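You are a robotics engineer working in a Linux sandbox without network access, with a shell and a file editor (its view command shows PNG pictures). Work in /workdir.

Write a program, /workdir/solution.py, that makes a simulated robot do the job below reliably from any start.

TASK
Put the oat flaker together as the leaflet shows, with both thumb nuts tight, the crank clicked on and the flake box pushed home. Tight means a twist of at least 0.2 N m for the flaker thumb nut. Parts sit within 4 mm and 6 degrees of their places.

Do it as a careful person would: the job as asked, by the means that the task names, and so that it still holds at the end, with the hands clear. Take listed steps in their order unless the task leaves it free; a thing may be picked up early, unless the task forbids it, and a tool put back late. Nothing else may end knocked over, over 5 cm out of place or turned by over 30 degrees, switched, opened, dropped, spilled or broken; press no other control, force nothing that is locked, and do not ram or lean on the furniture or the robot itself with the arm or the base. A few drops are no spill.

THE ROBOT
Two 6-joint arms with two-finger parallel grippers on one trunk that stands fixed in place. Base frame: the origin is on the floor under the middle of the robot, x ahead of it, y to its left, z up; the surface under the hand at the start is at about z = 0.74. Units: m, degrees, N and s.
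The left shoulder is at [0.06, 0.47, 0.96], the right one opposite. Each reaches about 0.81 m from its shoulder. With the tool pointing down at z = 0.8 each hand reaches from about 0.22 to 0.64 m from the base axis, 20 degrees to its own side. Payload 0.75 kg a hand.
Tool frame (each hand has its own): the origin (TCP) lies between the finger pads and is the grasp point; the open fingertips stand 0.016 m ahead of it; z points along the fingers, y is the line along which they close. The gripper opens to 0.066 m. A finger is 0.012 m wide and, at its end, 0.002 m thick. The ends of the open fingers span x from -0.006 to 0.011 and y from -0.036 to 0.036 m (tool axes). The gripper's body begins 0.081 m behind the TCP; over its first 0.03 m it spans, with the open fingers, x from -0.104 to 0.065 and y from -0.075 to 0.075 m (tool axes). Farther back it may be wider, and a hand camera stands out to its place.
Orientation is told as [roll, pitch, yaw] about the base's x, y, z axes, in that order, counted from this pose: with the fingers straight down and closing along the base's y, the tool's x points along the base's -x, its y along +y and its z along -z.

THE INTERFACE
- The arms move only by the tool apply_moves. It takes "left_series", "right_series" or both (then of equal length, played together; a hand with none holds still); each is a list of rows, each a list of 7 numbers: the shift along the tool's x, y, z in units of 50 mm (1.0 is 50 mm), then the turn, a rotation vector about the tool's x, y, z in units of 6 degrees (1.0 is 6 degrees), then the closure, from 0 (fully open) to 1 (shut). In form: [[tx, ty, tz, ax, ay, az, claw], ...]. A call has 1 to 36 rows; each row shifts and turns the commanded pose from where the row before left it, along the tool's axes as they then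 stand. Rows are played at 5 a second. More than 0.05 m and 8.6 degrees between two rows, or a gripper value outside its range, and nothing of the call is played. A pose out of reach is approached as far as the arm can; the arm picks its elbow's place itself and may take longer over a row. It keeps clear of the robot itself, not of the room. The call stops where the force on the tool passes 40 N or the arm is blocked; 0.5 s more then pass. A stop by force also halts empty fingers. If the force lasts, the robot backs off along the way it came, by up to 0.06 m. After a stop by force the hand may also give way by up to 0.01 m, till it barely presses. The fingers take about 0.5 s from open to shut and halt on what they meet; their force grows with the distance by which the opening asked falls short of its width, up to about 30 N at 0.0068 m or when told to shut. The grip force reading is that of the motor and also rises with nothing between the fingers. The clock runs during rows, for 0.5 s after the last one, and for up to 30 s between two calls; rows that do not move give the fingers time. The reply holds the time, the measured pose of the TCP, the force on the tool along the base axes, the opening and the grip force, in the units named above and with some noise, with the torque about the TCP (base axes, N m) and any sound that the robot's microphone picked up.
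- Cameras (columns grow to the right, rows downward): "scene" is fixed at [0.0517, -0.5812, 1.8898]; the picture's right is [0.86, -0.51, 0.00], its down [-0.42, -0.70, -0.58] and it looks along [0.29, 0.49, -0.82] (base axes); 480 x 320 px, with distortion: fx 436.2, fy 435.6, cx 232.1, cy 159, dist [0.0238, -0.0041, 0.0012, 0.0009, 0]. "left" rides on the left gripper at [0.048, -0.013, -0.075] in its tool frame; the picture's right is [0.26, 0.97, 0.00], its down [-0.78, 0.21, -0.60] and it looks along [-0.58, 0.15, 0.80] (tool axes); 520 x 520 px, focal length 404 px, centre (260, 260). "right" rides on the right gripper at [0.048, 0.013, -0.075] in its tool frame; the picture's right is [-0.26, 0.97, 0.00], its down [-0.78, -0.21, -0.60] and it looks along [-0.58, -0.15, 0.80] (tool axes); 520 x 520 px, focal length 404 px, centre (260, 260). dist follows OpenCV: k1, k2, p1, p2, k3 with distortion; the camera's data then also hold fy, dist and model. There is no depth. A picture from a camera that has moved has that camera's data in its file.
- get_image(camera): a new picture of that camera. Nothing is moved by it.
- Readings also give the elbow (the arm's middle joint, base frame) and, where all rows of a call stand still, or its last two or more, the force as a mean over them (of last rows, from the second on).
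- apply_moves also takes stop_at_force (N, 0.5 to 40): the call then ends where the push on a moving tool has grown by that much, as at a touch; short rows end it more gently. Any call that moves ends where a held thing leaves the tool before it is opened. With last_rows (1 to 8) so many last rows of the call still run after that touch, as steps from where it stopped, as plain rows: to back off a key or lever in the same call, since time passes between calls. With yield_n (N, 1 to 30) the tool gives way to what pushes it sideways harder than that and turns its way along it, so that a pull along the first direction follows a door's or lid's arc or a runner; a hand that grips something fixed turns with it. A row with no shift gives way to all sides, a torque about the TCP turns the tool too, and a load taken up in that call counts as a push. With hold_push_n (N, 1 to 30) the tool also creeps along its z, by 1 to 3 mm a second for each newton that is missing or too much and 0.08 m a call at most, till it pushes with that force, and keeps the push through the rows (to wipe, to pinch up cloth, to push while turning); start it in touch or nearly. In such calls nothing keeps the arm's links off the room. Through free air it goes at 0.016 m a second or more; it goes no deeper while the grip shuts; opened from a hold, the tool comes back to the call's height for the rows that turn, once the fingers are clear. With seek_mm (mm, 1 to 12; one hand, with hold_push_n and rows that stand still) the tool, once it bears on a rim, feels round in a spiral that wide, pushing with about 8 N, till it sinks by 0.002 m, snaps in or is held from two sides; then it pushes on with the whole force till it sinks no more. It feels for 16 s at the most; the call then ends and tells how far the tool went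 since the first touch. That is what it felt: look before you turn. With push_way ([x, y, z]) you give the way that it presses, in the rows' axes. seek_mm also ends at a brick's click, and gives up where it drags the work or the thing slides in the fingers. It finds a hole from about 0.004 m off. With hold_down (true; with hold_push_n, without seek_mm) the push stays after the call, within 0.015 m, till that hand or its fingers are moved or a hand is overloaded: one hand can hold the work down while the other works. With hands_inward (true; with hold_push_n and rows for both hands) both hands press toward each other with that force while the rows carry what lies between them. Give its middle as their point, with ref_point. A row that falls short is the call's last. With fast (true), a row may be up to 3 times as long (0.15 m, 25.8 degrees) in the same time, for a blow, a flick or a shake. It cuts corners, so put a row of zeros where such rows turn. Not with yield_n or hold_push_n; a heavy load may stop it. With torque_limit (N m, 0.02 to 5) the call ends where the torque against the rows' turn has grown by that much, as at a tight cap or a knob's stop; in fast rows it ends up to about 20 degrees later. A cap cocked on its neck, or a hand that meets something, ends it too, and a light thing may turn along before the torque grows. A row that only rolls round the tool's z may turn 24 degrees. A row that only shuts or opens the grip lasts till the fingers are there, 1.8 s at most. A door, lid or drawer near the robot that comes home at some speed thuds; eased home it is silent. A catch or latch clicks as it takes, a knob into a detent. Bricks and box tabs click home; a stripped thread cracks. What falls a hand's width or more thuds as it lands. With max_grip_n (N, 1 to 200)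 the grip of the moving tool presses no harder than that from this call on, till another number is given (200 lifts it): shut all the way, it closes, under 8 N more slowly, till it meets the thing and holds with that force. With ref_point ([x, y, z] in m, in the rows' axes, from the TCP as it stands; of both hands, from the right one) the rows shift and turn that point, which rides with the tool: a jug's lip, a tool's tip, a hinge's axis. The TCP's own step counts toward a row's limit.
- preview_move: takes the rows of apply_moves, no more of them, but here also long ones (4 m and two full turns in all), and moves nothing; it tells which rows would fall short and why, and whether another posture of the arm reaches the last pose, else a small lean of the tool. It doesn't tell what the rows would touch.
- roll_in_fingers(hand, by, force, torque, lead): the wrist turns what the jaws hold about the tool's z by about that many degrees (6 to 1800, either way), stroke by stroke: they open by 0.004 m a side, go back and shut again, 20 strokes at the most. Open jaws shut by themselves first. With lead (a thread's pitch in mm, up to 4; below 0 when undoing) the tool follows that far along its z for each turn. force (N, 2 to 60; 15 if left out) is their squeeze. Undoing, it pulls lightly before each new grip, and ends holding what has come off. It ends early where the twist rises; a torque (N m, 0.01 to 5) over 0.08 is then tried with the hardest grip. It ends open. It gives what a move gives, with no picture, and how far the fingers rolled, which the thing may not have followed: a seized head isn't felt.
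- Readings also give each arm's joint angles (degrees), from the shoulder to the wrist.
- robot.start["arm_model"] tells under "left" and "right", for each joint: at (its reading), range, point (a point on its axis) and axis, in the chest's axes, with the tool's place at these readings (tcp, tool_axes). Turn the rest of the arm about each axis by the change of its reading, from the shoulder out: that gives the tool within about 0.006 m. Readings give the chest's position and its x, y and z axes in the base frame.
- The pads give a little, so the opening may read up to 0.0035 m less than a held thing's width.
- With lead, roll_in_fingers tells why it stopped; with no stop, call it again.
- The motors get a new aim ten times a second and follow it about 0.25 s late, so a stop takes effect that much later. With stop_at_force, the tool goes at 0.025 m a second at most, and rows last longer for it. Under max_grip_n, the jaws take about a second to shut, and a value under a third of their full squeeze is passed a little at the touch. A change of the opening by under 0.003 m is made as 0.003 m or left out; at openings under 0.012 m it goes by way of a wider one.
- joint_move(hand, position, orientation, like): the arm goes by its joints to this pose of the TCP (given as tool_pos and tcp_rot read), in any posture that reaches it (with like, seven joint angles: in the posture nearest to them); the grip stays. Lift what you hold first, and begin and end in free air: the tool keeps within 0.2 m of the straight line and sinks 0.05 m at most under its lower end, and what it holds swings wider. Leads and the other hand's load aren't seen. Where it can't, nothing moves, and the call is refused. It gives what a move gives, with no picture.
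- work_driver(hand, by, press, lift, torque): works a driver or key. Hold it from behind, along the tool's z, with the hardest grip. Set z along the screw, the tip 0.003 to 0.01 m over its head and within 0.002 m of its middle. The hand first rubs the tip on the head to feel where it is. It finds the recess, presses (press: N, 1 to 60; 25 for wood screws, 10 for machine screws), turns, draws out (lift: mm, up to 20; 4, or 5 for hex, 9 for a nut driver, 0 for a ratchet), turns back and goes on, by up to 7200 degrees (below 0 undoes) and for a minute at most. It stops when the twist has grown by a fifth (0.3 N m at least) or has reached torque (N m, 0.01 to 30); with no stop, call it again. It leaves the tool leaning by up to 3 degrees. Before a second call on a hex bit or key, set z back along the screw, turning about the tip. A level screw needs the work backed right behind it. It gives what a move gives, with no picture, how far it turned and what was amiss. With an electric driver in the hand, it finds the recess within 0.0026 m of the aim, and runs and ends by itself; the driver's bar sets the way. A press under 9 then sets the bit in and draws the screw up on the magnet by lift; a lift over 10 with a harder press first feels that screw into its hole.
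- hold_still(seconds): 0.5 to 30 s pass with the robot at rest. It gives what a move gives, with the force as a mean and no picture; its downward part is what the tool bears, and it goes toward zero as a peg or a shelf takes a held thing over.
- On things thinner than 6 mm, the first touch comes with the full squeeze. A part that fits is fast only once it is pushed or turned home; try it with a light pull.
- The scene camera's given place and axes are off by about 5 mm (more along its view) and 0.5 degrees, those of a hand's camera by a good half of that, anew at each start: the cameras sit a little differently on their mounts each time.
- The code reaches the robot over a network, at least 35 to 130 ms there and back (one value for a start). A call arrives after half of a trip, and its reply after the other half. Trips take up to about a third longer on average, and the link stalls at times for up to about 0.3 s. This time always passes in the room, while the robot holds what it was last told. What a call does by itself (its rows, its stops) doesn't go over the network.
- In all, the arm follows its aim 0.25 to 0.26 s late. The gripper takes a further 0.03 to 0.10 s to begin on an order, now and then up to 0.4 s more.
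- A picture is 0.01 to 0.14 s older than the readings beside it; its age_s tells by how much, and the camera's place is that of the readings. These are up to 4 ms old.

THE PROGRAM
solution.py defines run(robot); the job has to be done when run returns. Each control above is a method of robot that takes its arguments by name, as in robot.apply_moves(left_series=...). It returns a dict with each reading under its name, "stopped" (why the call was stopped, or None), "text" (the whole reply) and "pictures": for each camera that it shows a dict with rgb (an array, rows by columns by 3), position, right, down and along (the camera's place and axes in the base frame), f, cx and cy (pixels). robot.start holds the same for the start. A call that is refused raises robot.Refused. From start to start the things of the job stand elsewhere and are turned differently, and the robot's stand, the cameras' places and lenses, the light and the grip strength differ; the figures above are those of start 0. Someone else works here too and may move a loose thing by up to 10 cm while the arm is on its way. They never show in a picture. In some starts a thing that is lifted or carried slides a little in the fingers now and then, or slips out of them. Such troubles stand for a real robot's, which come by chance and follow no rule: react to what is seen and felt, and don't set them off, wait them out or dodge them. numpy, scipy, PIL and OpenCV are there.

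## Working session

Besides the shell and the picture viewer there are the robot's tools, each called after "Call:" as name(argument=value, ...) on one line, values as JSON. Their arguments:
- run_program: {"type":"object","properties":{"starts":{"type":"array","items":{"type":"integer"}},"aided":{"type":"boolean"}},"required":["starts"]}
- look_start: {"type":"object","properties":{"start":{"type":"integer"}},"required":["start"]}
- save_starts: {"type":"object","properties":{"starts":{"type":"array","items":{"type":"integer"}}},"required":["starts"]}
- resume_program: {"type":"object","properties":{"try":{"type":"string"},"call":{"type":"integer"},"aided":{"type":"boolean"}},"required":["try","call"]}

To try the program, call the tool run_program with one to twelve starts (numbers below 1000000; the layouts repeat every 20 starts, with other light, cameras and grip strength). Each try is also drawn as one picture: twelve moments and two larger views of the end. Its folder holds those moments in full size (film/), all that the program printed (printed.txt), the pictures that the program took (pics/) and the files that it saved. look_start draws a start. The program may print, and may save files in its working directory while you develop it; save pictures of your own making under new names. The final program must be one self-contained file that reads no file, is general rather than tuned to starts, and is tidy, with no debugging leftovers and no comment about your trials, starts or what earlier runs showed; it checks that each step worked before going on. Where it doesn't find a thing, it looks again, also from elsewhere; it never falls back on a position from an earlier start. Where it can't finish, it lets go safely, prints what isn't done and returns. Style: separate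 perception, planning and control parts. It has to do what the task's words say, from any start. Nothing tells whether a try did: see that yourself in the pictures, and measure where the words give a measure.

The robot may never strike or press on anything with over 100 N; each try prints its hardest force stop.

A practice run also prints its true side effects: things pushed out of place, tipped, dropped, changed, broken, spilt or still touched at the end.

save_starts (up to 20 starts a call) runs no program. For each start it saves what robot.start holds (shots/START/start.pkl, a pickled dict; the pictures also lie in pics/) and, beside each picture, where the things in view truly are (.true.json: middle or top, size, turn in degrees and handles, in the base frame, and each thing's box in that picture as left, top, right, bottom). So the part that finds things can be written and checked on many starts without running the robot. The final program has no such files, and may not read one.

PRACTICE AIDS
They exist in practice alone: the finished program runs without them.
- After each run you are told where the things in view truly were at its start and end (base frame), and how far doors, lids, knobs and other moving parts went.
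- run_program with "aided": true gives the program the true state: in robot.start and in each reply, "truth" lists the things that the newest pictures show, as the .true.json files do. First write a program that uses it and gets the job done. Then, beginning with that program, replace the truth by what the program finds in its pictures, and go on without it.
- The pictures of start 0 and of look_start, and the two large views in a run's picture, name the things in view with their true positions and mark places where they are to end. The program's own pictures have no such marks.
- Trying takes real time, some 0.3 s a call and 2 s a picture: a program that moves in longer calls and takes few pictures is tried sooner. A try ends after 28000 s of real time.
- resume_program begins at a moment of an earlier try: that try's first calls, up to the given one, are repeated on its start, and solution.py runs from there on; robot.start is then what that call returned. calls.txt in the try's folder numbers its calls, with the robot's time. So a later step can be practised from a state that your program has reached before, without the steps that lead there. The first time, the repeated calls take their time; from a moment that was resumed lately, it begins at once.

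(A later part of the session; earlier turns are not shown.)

Call:
run_program(starts=[42,43,50,51,52,55,56,57], aided=true)

```text
start 42: the program ran to its end; ended at 2117 s after 1111 calls; force stops 0; side effects: none; picture: runs/039_start42/film.png
truly, at the start (base frame, m): short-axle roller middle [0.593, -0.2, 0.759], turned -138.0 degrees; long-axle roller middle [0.528, -0.215, 0.759], turned 157.0 degrees; bearing block middle [0.39, 0.267, 0.758], turned -91.0 degrees; bearing block middle [0.391, 0.332, 0.758], turned -91.0 degrees; flaker cover middle [0.485, 0.287, 0.755], turned -91.0 degrees; hopper middle [0.59, 0.274, 0.78], turned -1.0 degrees; flake box middle [0.5, 0.385, 0.77], turned -91.0 degrees; flaker thumb nut middle [0.427, -0.29, 0.757], turned -90.0 degrees; flaker thumb nut middle [0.372, -0.289, 0.757], turned -90.0 degrees; crank middle [0.42, -0.217, 0.755], turned 180.0 degrees; flaker parts tray middle [0.491, 0.325, 0.745], turned -91.0 degrees; oat flaker frame middle [0.525, 0.08, 0.817], turned -90.0 degrees; flaker fittings tray middle [0.483, -0.23, 0.745], turned -90.0 degrees
truly, at the end (base frame, m): short-axle roller middle [0.45, 0.03, 0.832], turned 88.0 degrees; long-axle roller middle [0.418, 0.02, 0.832], turned 176.0 degrees; bearing block middle [0.432, -0.004, 0.851], turned 86.0 degrees; bearing block middle [0.438, 0.07, 0.851], turned 86.0 degrees; flaker cover middle [0.435, 0.033, 0.876], turned 85.0 degrees; hopper middle [0.434, 0.033, 0.909], turned 86.0 degrees; flake box middle [0.418, 0.034, 0.78], turned -94.0 degrees; flaker thumb nut middle [0.471, -0.007, 0.886], turned 2.0 degrees; flaker thumb nut middle [0.398, 0.072, 0.886], turned -141.0 degrees; crank middle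 [0.414, -0.06, 0.805], turned -3.0 degrees; brown gift box lid flap middle [0.465, -0.539, 0.741], turned to 0.0 degrees (shut 90.0, open 0.0); flaker parts tray middle [0.491, 0.325, 0.745], turned -91.0 degrees; brown gift box left lid wing middle [0.365, -0.632, 0.741], turned to 0.0 degrees (shut 90.0, open 0.0); flaker fittings tray middle [0.481, -0.231, 0.745], turned -90.0 degrees; brown gift box lid middle [0.465, -0.635, 0.741], turned to 0.0 degrees (shut 90.0, open 0.0); brown gift box right lid wing middle [0.566, -0.632, 0.741], turned to 0.0 degrees (shut 90.0, open 0.0)
truly, parts that move: brown gift box lid flap turns from 90 (shut) to 0 (open) degrees: 0 at the start, 0 to 0 on the way, 0 at the end; brown gift box left lid wing turns from 90 (shut) to 0 (open) degrees: 0 at the start, 0 to 0 on the way, 0 at the end; brown gift box lid turns from 90 (shut) to 0 (open) degrees: 0 at the start, 0 to 0 on the way, 0 at the end; brown gift box right lid wing turns from 90 (shut) to 0 (open) degrees: 0 at the start, 0 to 0 on the way, 0 at the end
[155] Mishap (test drop) long roller [ 1. -3. -0.]
[166] Mishap: test drop.
[204] Mishap (test drop) bearing block [ 5.  5. -0.]
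[214] Mishap: test drop.
[399] Mishap (test drop) cover [-1. -2.  0.]
[409] Mishap: test drop.
[814] Mishap (test drop) crank [-4. -3. -0.]
[825] Mishap: test drop.
[961] Mishap (test drop) flake box [-6.  1.  0.]
[972] Mishap: test drop.
[1105] The oat flaker is put together.
real 2347s cpu 204s pics 244

start 43: the program ran to its end; ended at 2526 s after 1307 calls; force stops 0; side effects: none; picture: runs/039_start43/film.png
truly, at the start (base frame, m): short-axle roller middle [0.572, -0.281, 0.759], turned -133.0 degrees; long-axle roller middle [0.508, -0.301, 0.759], turned 162.0 degrees; bearing block middle [0.391, 0.224, 0.758], turned -75.0 degrees; bearing block middle [0.374, 0.287, 0.758], turned -75.0 degrees; flaker cover middle [0.477, 0.27, 0.755], turned -75.0 degrees; hopper middle [0.581, 0.285, 0.78], turned 15.0 degrees; flake box middle [0.464, 0.368, 0.77], turned -75.0 degrees; flaker thumb nut middle [0.415, -0.384, 0.757], turned -85.0 degrees; flaker thumb nut middle [0.36, -0.389, 0.757], turned -85.0 degrees; crank middle [0.401, -0.312, 0.755], turned -175.0 degrees; oat flaker frame middle [0.525, -0.02, 0.817], turned -90.0 degrees; flaker fittings tray middle [0.465, -0.32, 0.745], turned -85.0 degrees; flaker parts tray middle [0.472, 0.308, 0.745], turned -75.0 degrees
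truly, at the end (base frame, m): short-axle roller middle [0.448, 0.029, 0.832], turned -1.0 degrees; long-axle roller middle [0.417, 0.017, 0.832], turned -1.0 degrees; bearing block middle [0.432, -0.007, 0.851], turned -91.0 degrees; bearing block middle [0.434, 0.068, 0.851], turned 89.0 degrees; flaker cover middle [0.433, 0.029, 0.876], turned 89.0 degrees; hopper middle [0.434, 0.029, 0.909], turned 89.0 degrees; flake box middle [0.416, 0.03, 0.78], turned -91.0 degrees; flaker thumb nut middle [0.472, -0.007, 0.886], turned -119.0 degrees; flaker thumb nut middle [0.395, 0.068, 0.886], turned 131.0 degrees; crank middle [0.416, -0.063, 0.805], turned 174.0 degrees; flaker fittings tray middle [0.464, -0.32, 0.745], turned -85.0 degrees; flaker parts tray middle [0.473, 0.308, 0.745], turned -75.0 degrees; brown gift box lid flap middle [0.465, -0.639, 0.741], turned to 0.0 degrees (shut 90.0, open 0.0); brown gift box left lid wing middle [0.365, -0.732, 0.741], turned to 0.0 degrees (shut 90.0, open 0.0)
truly, parts that move: brown gift box lid flap turns from 90 (shut) to 0 (open) degrees: 0 at the start, 0 to 0 on the way, 0 at the end; brown gift box left lid wing turns from 90 (shut) to 0 (open) degrees: 0 at the start, 0 to 0 on the way, 0 at the end; brown gift box lid turns from 90 (shut) to 0 (open) degrees: 0 at the start, 0 to 0 on the way, 0 at the end; brown gift box right lid wing turns from 90 (shut) to 0 (open) degrees: 0 at the start, 0 to 0 on the way, 0 at the end; brown gift box back wall turns from 90 (shut) to 0 (open) degrees: -0 at the start, -0 to -0 on the way, -0 at the end
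[202] Mishap (test drop) bearing block [-0. -4. -0.]
[211] Mishap: test drop.
[393] Mishap (test drop) bearing block [ 3. -5.  0.]
[403] Mishap: test drop.
[586] Mishap (test drop) cover [ 5.  3. -0.]
[596] Mishap: test drop.
[682] Mishap (test drop) thumb nut [5. 5. 0.]
[692] Mishap: test drop.
[1301] The oat flaker is put together.
real 2830s cpu 380s pics 295

start 50: the program ran to its end; ended at 2464 s after 1264 calls; force stops 0; side effects: none; picture: runs/039_start50/film.png
truly, at the start (base frame, m): short-axle roller middle [0.634, -0.194, 0.759], turned -150.0 degrees; long-axle roller middle [0.567, -0.194, 0.759], turned 144.0 degrees; bearing block middle [0.425, 0.367, 0.758], turned -83.0 degrees; bearing block middle [0.417, 0.431, 0.758], turned -83.0 degrees; flaker cover middle [0.517, 0.401, 0.755], turned -83.0 degrees; hopper middle [0.622, 0.403, 0.78], turned 7.0 degrees; flake box middle [0.517, 0.5, 0.77], turned -83.0 degrees; flaker thumb nut middle [0.453, -0.244, 0.757], turned -103.0 degrees; flaker thumb nut middle [0.399, -0.232, 0.757], turned -103.0 degrees; crank middle [0.462, -0.171, 0.755], turned 167.0 degrees; flaker parts tray middle [0.517, 0.439, 0.745], turned -83.0 degrees; oat flaker frame middle [0.575, 0.13, 0.817], turned -90.0 degrees; flaker fittings tray middle [0.52, -0.198, 0.745], turned -103.0 degrees
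truly, at the end (base frame, m): short-axle roller middle [0.444, 0.028, 0.832], turned -5.0 degrees; long-axle roller middle [0.412, 0.019, 0.832], turned -5.0 degrees; bearing block middle [0.433, 0.068, 0.851], turned 85.0 degrees; bearing block middle [0.426, -0.007, 0.851], turned -95.0 degrees; flaker cover middle [0.429, 0.03, 0.876], turned -95.0 degrees; hopper middle [0.43, 0.03, 0.909], turned -95.0 degrees; flake box middle [0.412, 0.032, 0.78], turned -95.0 degrees; flaker thumb nut middle [0.465, -0.01, 0.886], turned 135.0 degrees; flaker thumb nut middle [0.394, 0.071, 0.886], turned -153.0 degrees; crank middle [0.406, -0.061, 0.805], turned -5.0 degrees; brown gift box left lid wing middle [0.415, -0.582, 0.741], turned to 0.0 degrees (shut 90.0, open 0.0); flaker parts tray middle [0.517, 0.439, 0.745], turned -83.0 degrees; brown gift box lid flap middle [0.515, -0.489, 0.741], turned to 0.0 degrees (shut 90.0, open 0.0); brown gift box lid middle [0.515, -0.585, 0.741], turned to 0.0 degrees (shut 90.0, open 0.0); brown gift box left back ear middle [0.405, -0.686, 0.741], turned to 0.0 degrees (shut 90.0, open 0.0); flaker fittings tray middle [0.52, -0.197, 0.745], turned -103.0 degrees
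truly, parts that move: brown gift box lid flap turns from 90 (shut) to 0 (open) degrees: 0 at the start, 0 to 0 on the way, 0 at the end; brown gift box left lid wing turns from 90 (shut) to 0 (open) degrees: 0 at the start, 0 to 0 on the way, 0 at the end; brown gift box lid turns from 90 (shut) to 0 (open) degrees: 0 at the start, 0 to 0 on the way, 0 at the end; brown gift box back wall turns from 90 (shut) to 0 (open) degrees: -0 at the start, -0 to -0 on the way, -0 at the end; brown gift box left back ear turns from 90 (shut) to 0 (open) degrees: 0 at the start, 0 to 0 on the way, 0 at the end; brown gift box right lid wing turns from 90 (shut) to 0 (open) degrees: 0 at the start, 0 to 0 on the way, 0 at the end
[167] Mishap (test drop) long roller [ 3.  4. -0.]
[179] Mishap: test drop.
[244] Mishap: the bearing block is no longer where it was.
[286] Mishap (test drop) bearing block [ 0. -5. -0.]
[296] Mishap: test drop.
[324] Mishap: something is in the left hand's way.
[360] Mishap: something is in the left hand's way.
[395] Mishap: something is in the left hand's way.
[428] Mishap: something is in the left hand's way.
[459] Mishap: something is in the left hand's way.
[928] Mishap (test drop) hopper [-3. -1. -0.]
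[935] Mishap: test drop.
[1081] Mishap (test drop) crank [ 0.  1. -0.]
[1092] Mishap: test drop.
[1258] The oat flaker is put together.
real 2917s cpu 473s pics 270

start 51: the program ran to its end; ended at 3470 s after 1673 calls; force stops 0; side effects: none; picture: runs/039_start51/film.png
truly, at the start (base frame, m): short-axle roller middle [0.645, -0.26, 0.759], turned -137.0 degrees; long-axle roller middle [0.58, -0.276, 0.759], turned 158.0 degrees; bearing block middle [0.423, 0.186, 0.758], turned -89.0 degrees; bearing block middle [0.422, 0.251, 0.758], turned -89.0 degrees; flaker cover middle [0.518, 0.21, 0.755], turned -89.0 degrees; hopper middle [0.623, 0.201, 0.78], turned 1.0 degrees; flake box middle [0.529, 0.309, 0.77], turned -89.0 degrees; flaker thumb nut middle [0.481, -0.353, 0.757], turned -89.0 degrees; flaker thumb nut middle [0.426, -0.353, 0.757], turned -89.0 degrees; crank middle [0.473, -0.28, 0.755], turned -179.0 degrees; flaker parts tray middle [0.522, 0.249, 0.745], turned -89.0 degrees; oat flaker frame middle [0.575, -0.02, 0.817], turned -90.0 degrees; flaker fittings tray middle [0.535, -0.292, 0.745], turned -89.0 degrees
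truly, at the end (base frame, m): short-axle roller middle [0.454, 0.027, 0.832], turned -98.0 degrees; long-axle roller middle [0.424, 0.007, 0.832], turned 6.0 degrees; bearing block middle [0.434, 0.06, 0.851], turned 96.0 degrees; flaker cover middle [0.437, 0.024, 0.876], turned -84.0 degrees; hopper middle [0.438, 0.024, 0.909], turned -84.0 degrees; flaker thumb nut middle [0.396, 0.056, 0.886], turned -44.0 degrees; flaker fittings tray middle [0.538, -0.291, 0.745], turned -89.0 degrees; flaker parts tray middle [0.522, 0.249, 0.745], turned -89.0 degrees; brown gift box lid flap middle [0.515, -0.639, 0.741], turned to 0.0 degrees (shut 90.0, open 0.0); brown gift box left lid wing middle [0.415, -0.732, 0.741], turned to 0.0 degrees (shut 90.0, open 0.0)
truly, parts that move: brown gift box lid flap turns from 90 (shut) to 0 (open) degrees: 0 at the start, 0 to 0 on the way, 0 at the end; brown gift box lid turns from 90 (shut) to 0 (open) degrees: 0 at the start, 0 to 0 on the way, 0 at the end; brown gift box left lid wing turns from 90 (shut) to 0 (open) degrees: 0 at the start, 0 to 0 on the way, 0 at the end; brown gift box right lid wing turns from 90 (shut) to 0 (open) degrees: 0 at the start, 0 to 0 on the way, 0 at the end; brown gift box back wall turns from 90 (shut) to 0 (open) degrees: -0 at the start, -0 to -0 on the way, -0 at the end; brown gift box left back ear turns from 90 (shut) to 0 (open) degrees: 0 at the start, 0 to 0 on the way, 0 at the end; brown gift box right back ear turns from 90 (shut) to 0 (open) degrees: 0 at the start, 0 to 0 on the way, 0 at the end; brown gift box left side turns from 90 (shut) to 0 (open) degrees: 0 at the start, 0 to 0 on the way, 0 at the end
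[176] Mishap (test drop) long roller [ 4. -6.  0.]
[187] Mishap: test drop.
[288] Mishap (test drop) bearing block [ 1. -3.  0.]
[299] Mishap: test drop.
[705] Mishap: a part slipped out of the right hand.
[896] Mishap (test drop) flake box [-5.  4.  0.]
[907] Mishap: test drop.
[1021] Mishap: the flake box was not found.
[1128] Mishap: the flake box was not found.
[1229] Mishap: the flake box was not found.
[1337] Mishap: the flake box was not found.
[1463] Mishap: the flake box was not found.
[1566] Mishap: the flake box was not found.
[1670] Mishap: the flake box was not found.
[1670] Gave up, as the flake box was not found. Not fitted: flake box.
real 3682s cpu 587s pics 493

start 52: the program ran to its end; ended at 2161 s after 1159 calls; force stops 0; side effects: none; picture: runs/039_start52/film.png
truly, at the start (base frame, m): short-axle roller middle [0.566, -0.195, 0.759], turned -142.0 degrees; long-axle roller middle [0.5, -0.204, 0.759], turned 152.0 degrees; bearing block middle [0.364, 0.261, 0.758], turned -83.0 degrees; bearing block middle [0.356, 0.326, 0.758], turned -83.0 degrees; flaker cover middle [0.455, 0.295, 0.755], turned -83.0 degrees; hopper middle [0.561, 0.296, 0.78], turned 7.0 degrees; flake box middle [0.456, 0.394, 0.77], turned -83.0 degrees; flaker thumb nut middle [0.394, -0.27, 0.757], turned -95.0 degrees; flaker thumb nut middle [0.339, -0.266, 0.757], turned -95.0 degrees; crank middle [0.393, -0.197, 0.755], turned 175.0 degrees; flaker fittings tray middle [0.454, -0.215, 0.745], turned -95.0 degrees; oat flaker frame middle [0.525, 0.08, 0.817], turned -90.0 degrees; flaker parts tray middle [0.455, 0.333, 0.745], turned -83.0 degrees
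truly, at the end (base frame, m): short-axle roller middle [0.452, 0.04, 0.832], turned -1.0 degrees; long-axle roller middle [0.42, 0.029, 0.832], turned -1.0 degrees; bearing block middle [0.436, 0.079, 0.851], turned -91.0 degrees; bearing block middle [0.435, 0.005, 0.851], turned 89.0 degrees; flaker cover middle [0.436, 0.041, 0.876], turned 89.0 degrees; hopper middle [0.437, 0.042, 0.909], turned 89.0 degrees; flake box middle [0.419, 0.042, 0.78], turned -92.0 degrees; flaker thumb nut middle [0.475, 0.004, 0.886], turned 134.0 degrees; flaker thumb nut middle [0.398, 0.079, 0.886], turned -98.0 degrees; crank middle [0.419, -0.051, 0.805], turned 163.0 degrees; flaker parts tray middle [0.455, 0.333, 0.745], turned -83.0 degrees; brown gift box lid flap middle [0.465, -0.539, 0.741], turned to 0.0 degrees (shut 90.0, open 0.0); brown gift box left lid wing middle [0.365, -0.632, 0.741], turned to 0.0 degrees (shut 90.0, open 0.0); flaker fittings tray middle [0.452, -0.215, 0.745], turned -95.0 degrees; brown gift box lid middle [0.465, -0.635, 0.741], turned to 0.0 degrees (shut 90.0, open 0.0); brown gift box right lid wing middle [0.565, -0.632, 0.741], turned to 0.0 degrees (shut 90.0, open 0.0)
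truly, parts that move: brown gift box lid flap turns from 90 (shut) to 0 (open) degrees: 0 at the start, 0 to 0 on the way, 0 at the end; brown gift box left lid wing turns from 90 (shut) to 0 (open) degrees: 0 at the start, 0 to 0 on the way, 0 at the end; brown gift box lid turns from 90 (shut) to 0 (open) degrees: 0 at the start, 0 to 0 on the way, 0 at the end; brown gift box right lid wing turns from 90 (shut) to 0 (open) degrees: 0 at the start, 0 to 0 on the way, 0 at the end; brown gift box left back ear turns from 90 (shut) to 0 (open) degrees: 0 at the start, 0 to 0 on the way, 0 at the end
[114] Mishap (test drop) short roller [ 2.  5. -0.]
[126] Mishap: test drop.
[166] Mishap (test drop) long roller [ 3. -4. -0.]
[178] Mishap: test drop.
[263] Mishap (test drop) bearing block [-5. -3. -0.]
[273] Mishap: test drop.
[353] Mishap (test drop) cover [ 1.  5. -0.]
[363] Mishap: test drop.
[622] Mishap (test drop) thumb nut [ 3. -3.  0.]
[632] Mishap: test drop.
[948] Mishap (test drop) hopper [-0. -1.  0.]
[954] Mishap: test drop.
[1051] Mishap: the left arm was held up on its way.
[1152] The oat flaker is put together.
real 2405s cpu 222s pics 248

start 55: the program ran to its end; ended at 1819 s after 993 calls; force stops 0; side effects: none; picture: runs/039_start55/film.png
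truly, at the start (base frame, m): short-axle roller middle [0.551, -0.14, 0.759], turned -147.0 degrees; long-axle roller middle [0.484, -0.144, 0.759], turned 147.0 degrees; bearing block middle [0.339, 0.341, 0.758], turned -90.0 degrees; bearing block middle [0.338, 0.406, 0.758], turned -90.0 degrees; flaker cover middle [0.433, 0.363, 0.755], turned -90.0 degrees; hopper middle [0.538, 0.352, 0.78], turned 0.0 degrees; flake box middle [0.446, 0.461, 0.77], turned -90.0 degrees; flaker thumb nut middle [0.373, -0.2, 0.757], turned -100.0 degrees; flaker thumb nut middle [0.319, -0.191, 0.757], turned -100.0 degrees; crank middle [0.378, -0.127, 0.755], turned 170.0 degrees; oat flaker frame middle [0.475, 0.13, 0.817], turned -90.0 degrees; flaker fittings tray middle [0.437, -0.151, 0.745], turned -100.0 degrees; flaker parts tray middle [0.438, 0.401, 0.745], turned -90.0 degrees; flaker leaflet middle [0.731, 0.148, 0.873], turned -86.0 degrees
truly, at the end (base frame, m): short-axle roller middle [0.449, 0.06, 0.832], turned 0.0 degrees; long-axle roller middle [0.418, 0.048, 0.832], turned 0.0 degrees; bearing block middle [0.434, 0.024, 0.851], turned -90.0 degrees; bearing block middle [0.434, 0.099, 0.851], turned 90.0 degrees; flaker cover middle [0.434, 0.061, 0.876], turned 90.0 degrees; hopper middle [0.435, 0.061, 0.909], turned 90.0 degrees; flake box middle [0.416, 0.061, 0.78], turned -91.0 degrees; flaker thumb nut middle [0.394, 0.098, 0.886], turned 8.0 degrees; flaker thumb nut middle [0.473, 0.024, 0.886], turned -163.0 degrees; crank middle [0.419, -0.032, 0.805], turned 3.0 degrees; flaker parts tray middle [0.438, 0.401, 0.745], turned -90.0 degrees; brown gift box lid flap middle [0.415, -0.489, 0.741], turned to 0.0 degrees (shut 90.0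, open 0.0); brown gift box left lid wing middle [0.315, -0.582, 0.741], turned to 0.0 degrees (shut 90.0, open 0.0); brown gift box lid middle [0.415, -0.585, 0.741], turned to 0.0 degrees (shut 90.0, open 0.0); brown gift box right lid wing middle [0.515, -0.582, 0.741], turned to 0.0 degrees (shut 90.0, open 0.0); brown gift box left back ear middle [0.305, -0.686, 0.741], turned to 0.0 degrees (shut 90.0, open 0.0)
truly, parts that move: brown gift box lid flap turns from 90 (shut) to 0 (open) degrees: 0 at the start, 0 to 0 on the way, 0 at the end; brown gift box lid turns from 90 (shut) to 0 (open) degrees: 0 at the start, 0 to 0 on the way, 0 at the end; brown gift box right lid wing turns from 90 (shut) to 0 (open) degrees: 0 at the start, 0 to 0 on the way, 0 at the end; brown gift box left lid wing turns from 90 (shut) to 0 (open) degrees: 0 at the start, 0 to 0 on the way, 0 at the end; brown gift box back wall turns from 90 (shut) to 0 (open) degrees: -0 at the start, -0 to -0 on the way, -0 at the end; brown gift box left back ear turns from 90 (shut) to 0 (open) degrees: 0 at the start, 0 to 0 on the way, 0 at the end
[165] Mishap (test drop) long roller [-5. -2.  0.]
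[176] Mishap: test drop.
[195] Mishap: the bearing block is no longer where it was.
[260] Mishap (test drop) bearing block [-1. -3.  0.]
[270] Mishap: test drop.
[986] The oat flaker is put together.
real 2071s cpu 156s pics 209

start 56: the program ran to its end; ended at 2106 s after 1142 calls; force stops 0; side effects: none; picture: runs/039_start56/film.png
truly, at the start (base frame, m): short-axle roller middle [0.546, -0.345, 0.759], turned -157.0 degrees; long-axle roller middle [0.48, -0.338, 0.759], turned 138.0 degrees; bearing block middle [0.339, 0.121, 0.758], turned -85.0 degrees; bearing block middle [0.333, 0.186, 0.758], turned -85.0 degrees; flaker cover middle [0.432, 0.152, 0.755], turned -85.0 degrees; hopper middle [0.537, 0.15, 0.78], turned 5.0 degrees; flake box middle [0.435, 0.251, 0.77], turned -85.0 degrees; flaker thumb nut middle [0.361, -0.376, 0.757], turned -109.0 degrees; flaker thumb nut middle [0.309, -0.358, 0.757], turned -109.0 degrees; crank middle [0.378, -0.304, 0.755], turned 161.0 degrees; flaker parts tray middle [0.433, 0.19, 0.745], turned -85.0 degrees; oat flaker frame middle [0.475, -0.07, 0.817], turned -90.0 degrees; flaker fittings tray middle [0.432, -0.337, 0.745], turned -109.0 degrees
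truly, at the end (base frame, m): short-axle roller middle [0.45, 0.003, 0.832], turned 4.0 degrees; long-axle roller middle [0.419, -0.011, 0.832], turned 3.0 degrees; bearing block middle [0.431, 0.041, 0.851], turned 93.0 degrees; bearing block middle [0.437, -0.034, 0.851], turned -87.0 degrees; flaker cover middle [0.433, 0.004, 0.876], turned -87.0 degrees; hopper middle [0.433, 0.003, 0.909], turned 93.0 degrees; flake box middle [0.417, 0.003, 0.78], turned -87.0 degrees; flaker thumb nut middle [0.475, -0.031, 0.886], turned 176.0 degrees; flaker thumb nut middle [0.393, 0.038, 0.886], turned 113.0 degrees; crank middle [0.424, -0.091, 0.805], turned 178.0 degrees; flaker fittings tray middle [0.431, -0.337, 0.745], turned -109.0 degrees; flaker parts tray middle [0.433, 0.192, 0.745], turned -85.0 degrees; brown gift box lid flap middle [0.415, -0.689, 0.741], turned to 0.0 degrees (shut 90.0, open 0.0)
truly, parts that move: brown gift box lid flap turns from 90 (shut) to 0 (open) degrees: 0 at the start, 0 to 0 on the way, 0 at the end; brown gift box left lid wing turns from 90 (shut) to 0 (open) degrees: 0 at the start, 0 to 0 on the way, 0 at the end
[206] Mishap (test drop) bearing block [-3.  2. -0.]
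[217] Mishap: test drop.
[361] Mishap (test drop) bearing block [-1.  3. -0.]
[371] Mishap: test drop.
[827] Mishap (test drop) hopper [-1. -3. -0.]
[833] Mishap: test drop.
[989] Mishap (test drop) flake box [-3.  2.  0.]
[1000] Mishap: test drop.
[1136] The oat flaker is put together.
real 2473s cpu 331s pics 250

start 57: the program ran to its end; ended at 3650 s after 1817 calls; force stops 0; side effects: flaker nut0 on the floor; picture: runs/039_start57/film.png
truly, at the start (base frame, m): short-axle roller middle [0.633, -0.237, 0.759], turned -141.0 degrees; long-axle roller middle [0.567, -0.248, 0.759], turned 154.0 degrees; bearing block middle [0.455, 0.394, 0.758], turned -100.0 degrees; bearing block middle [0.466, 0.458, 0.758], turned -100.0 degrees; flaker cover middle [0.552, 0.399, 0.755], turned -100.0 degrees; hopper middle [0.653, 0.369, 0.78], turned -10.0 degrees; flake box middle [0.582, 0.493, 0.77], turned -100.0 degrees; flaker thumb nut middle [0.463, -0.318, 0.757], turned -93.0 degrees; flaker thumb nut middle [0.408, -0.314, 0.757], turned -93.0 degrees; crank middle [0.46, -0.244, 0.755], turned 177.0 degrees; flaker fittings tray middle [0.522, -0.261, 0.745], turned -93.0 degrees; oat flaker frame middle [0.575, 0.08, 0.817], turned -90.0 degrees; flaker parts tray middle [0.564, 0.436, 0.745], turned -100.0 degrees
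truly, at the end (base frame, m): short-axle roller middle [0.424, 0.032, 0.832], turned -111.0 degrees; long-axle roller middle [0.393, 0.017, 0.832], turned -1.0 degrees; bearing block middle [0.407, -0.005, 0.851], turned -91.0 degrees; flaker cover middle [0.408, 0.031, 0.876], turned -91.0 degrees; hopper middle [0.653, 0.369, 0.78], turned -10.0 degrees; flake box middle [0.582, 0.493, 0.77], turned -100.0 degrees; flaker thumb nut middle [0.37, 0.069, 0.886], turned -159.0 degrees; crank middle [0.461, -0.244, 0.755], turned 177.0 degrees; brown gift box lid flap middle [0.515, -0.539, 0.741], turned to 0.0 degrees (shut 90.0, open 0.0); brown gift box left lid wing middle [0.415, -0.632, 0.741], turned to 0.0 degrees (shut 90.0, open 0.0); flaker parts tray middle [0.564, 0.436, 0.745], turned -100.0 degrees; flaker fittings tray middle [0.523, -0.261, 0.745], turned -93.0 degrees; brown gift box lid middle [0.515, -0.635, 0.741], turned to 0.0 degrees (shut 90.0, open 0.0); brown gift box left back ear middle [0.405, -0.736, 0.741], turned to 0.0 degrees (shut 90.0, open 0.0); brown gift box right lid wing middle [0.616, -0.632, 0.741], turned to 0.0 degrees (shut 90.0, open 0.0); brown gift box back wall middle [0.515, -0.736, 0.741], turned to -0.0 degrees (shut 90.0, open 0.0)
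truly, parts that move: brown gift box lid flap turns from 90 (shut) to 0 (open) degrees: 0 at the start, 0 to 0 on the way, 0 at the end; brown gift box lid turns from 90 (shut) to 0 (open) degrees: 0 at the start, 0 to 0 on the way, 0 at the end; brown gift box left lid wing turns from 90 (shut) to 0 (open) degrees: 0 at the start, 0 to 0 on the way, 0 at the end; brown gift box right lid wing turns from 90 (shut) to 0 (open) degrees: 0 at the start, 0 to 0 on the way, 0 at the end; brown gift box left back ear turns from 90 (shut) to 0 (open) degrees: 0 at the start, 0 to 0 on the way, 0 at the end; brown gift box back wall turns from 90 (shut) to 0 (open) degrees: -0 at the start, -0 to -0 on the way, -0 at the end; brown gift box left side turns from 90 (shut) to 0 (open) degrees: 0 at the start, 0 to 0 on the way, 0 at the end
[255] Mishap (test drop) bearing block [ 4.  1. -0.]
[265] Mishap: test drop.
[353] Mishap (test drop) cover [-3. -5.  0.]
[363] Mishap: test drop.
[628] Mishap (test drop) thumb nut [-2. -3.  0.]
[638] Mishap: test drop.
[708] Mishap: no way to hold the thumb nut was found.
[900] Mishap: the thumb nut was not found.
[1055] Mishap: the right camera cannot be brought to look at [0.17 0.06 0.75].
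[1142] Mishap: no way to hold the thumb nut was found.
[1351] Mishap: the thumb nut was not found.
[1560] Mishap: the thumb nut was not found.
[1814] Mishap: the thumb nut was not found.
[1814] Gave up, as the thumb nut was not found. Not fitted: thumb nut, hopper, crank, flake box.
real 3454s cpu 672s pics 640
```

```bash
cd /workdir && wc -l src/*.py && ls
```

```text
    18 src/0_header.py
    94 src/a_geometry.py
   125 src/b_shapes.py
   168 src/c_parts.py
   104 src/d_chain.py
   371 src/e_perception.py
   296 src/f_planning.py
   233 src/g_control.py
   337 src/h_bench.py
   405 src/i_job.py
  2151 total
build.py
dev
pics
runs
shots
solution.py
src
start0
tmp
tr.sh
trace.txt
```

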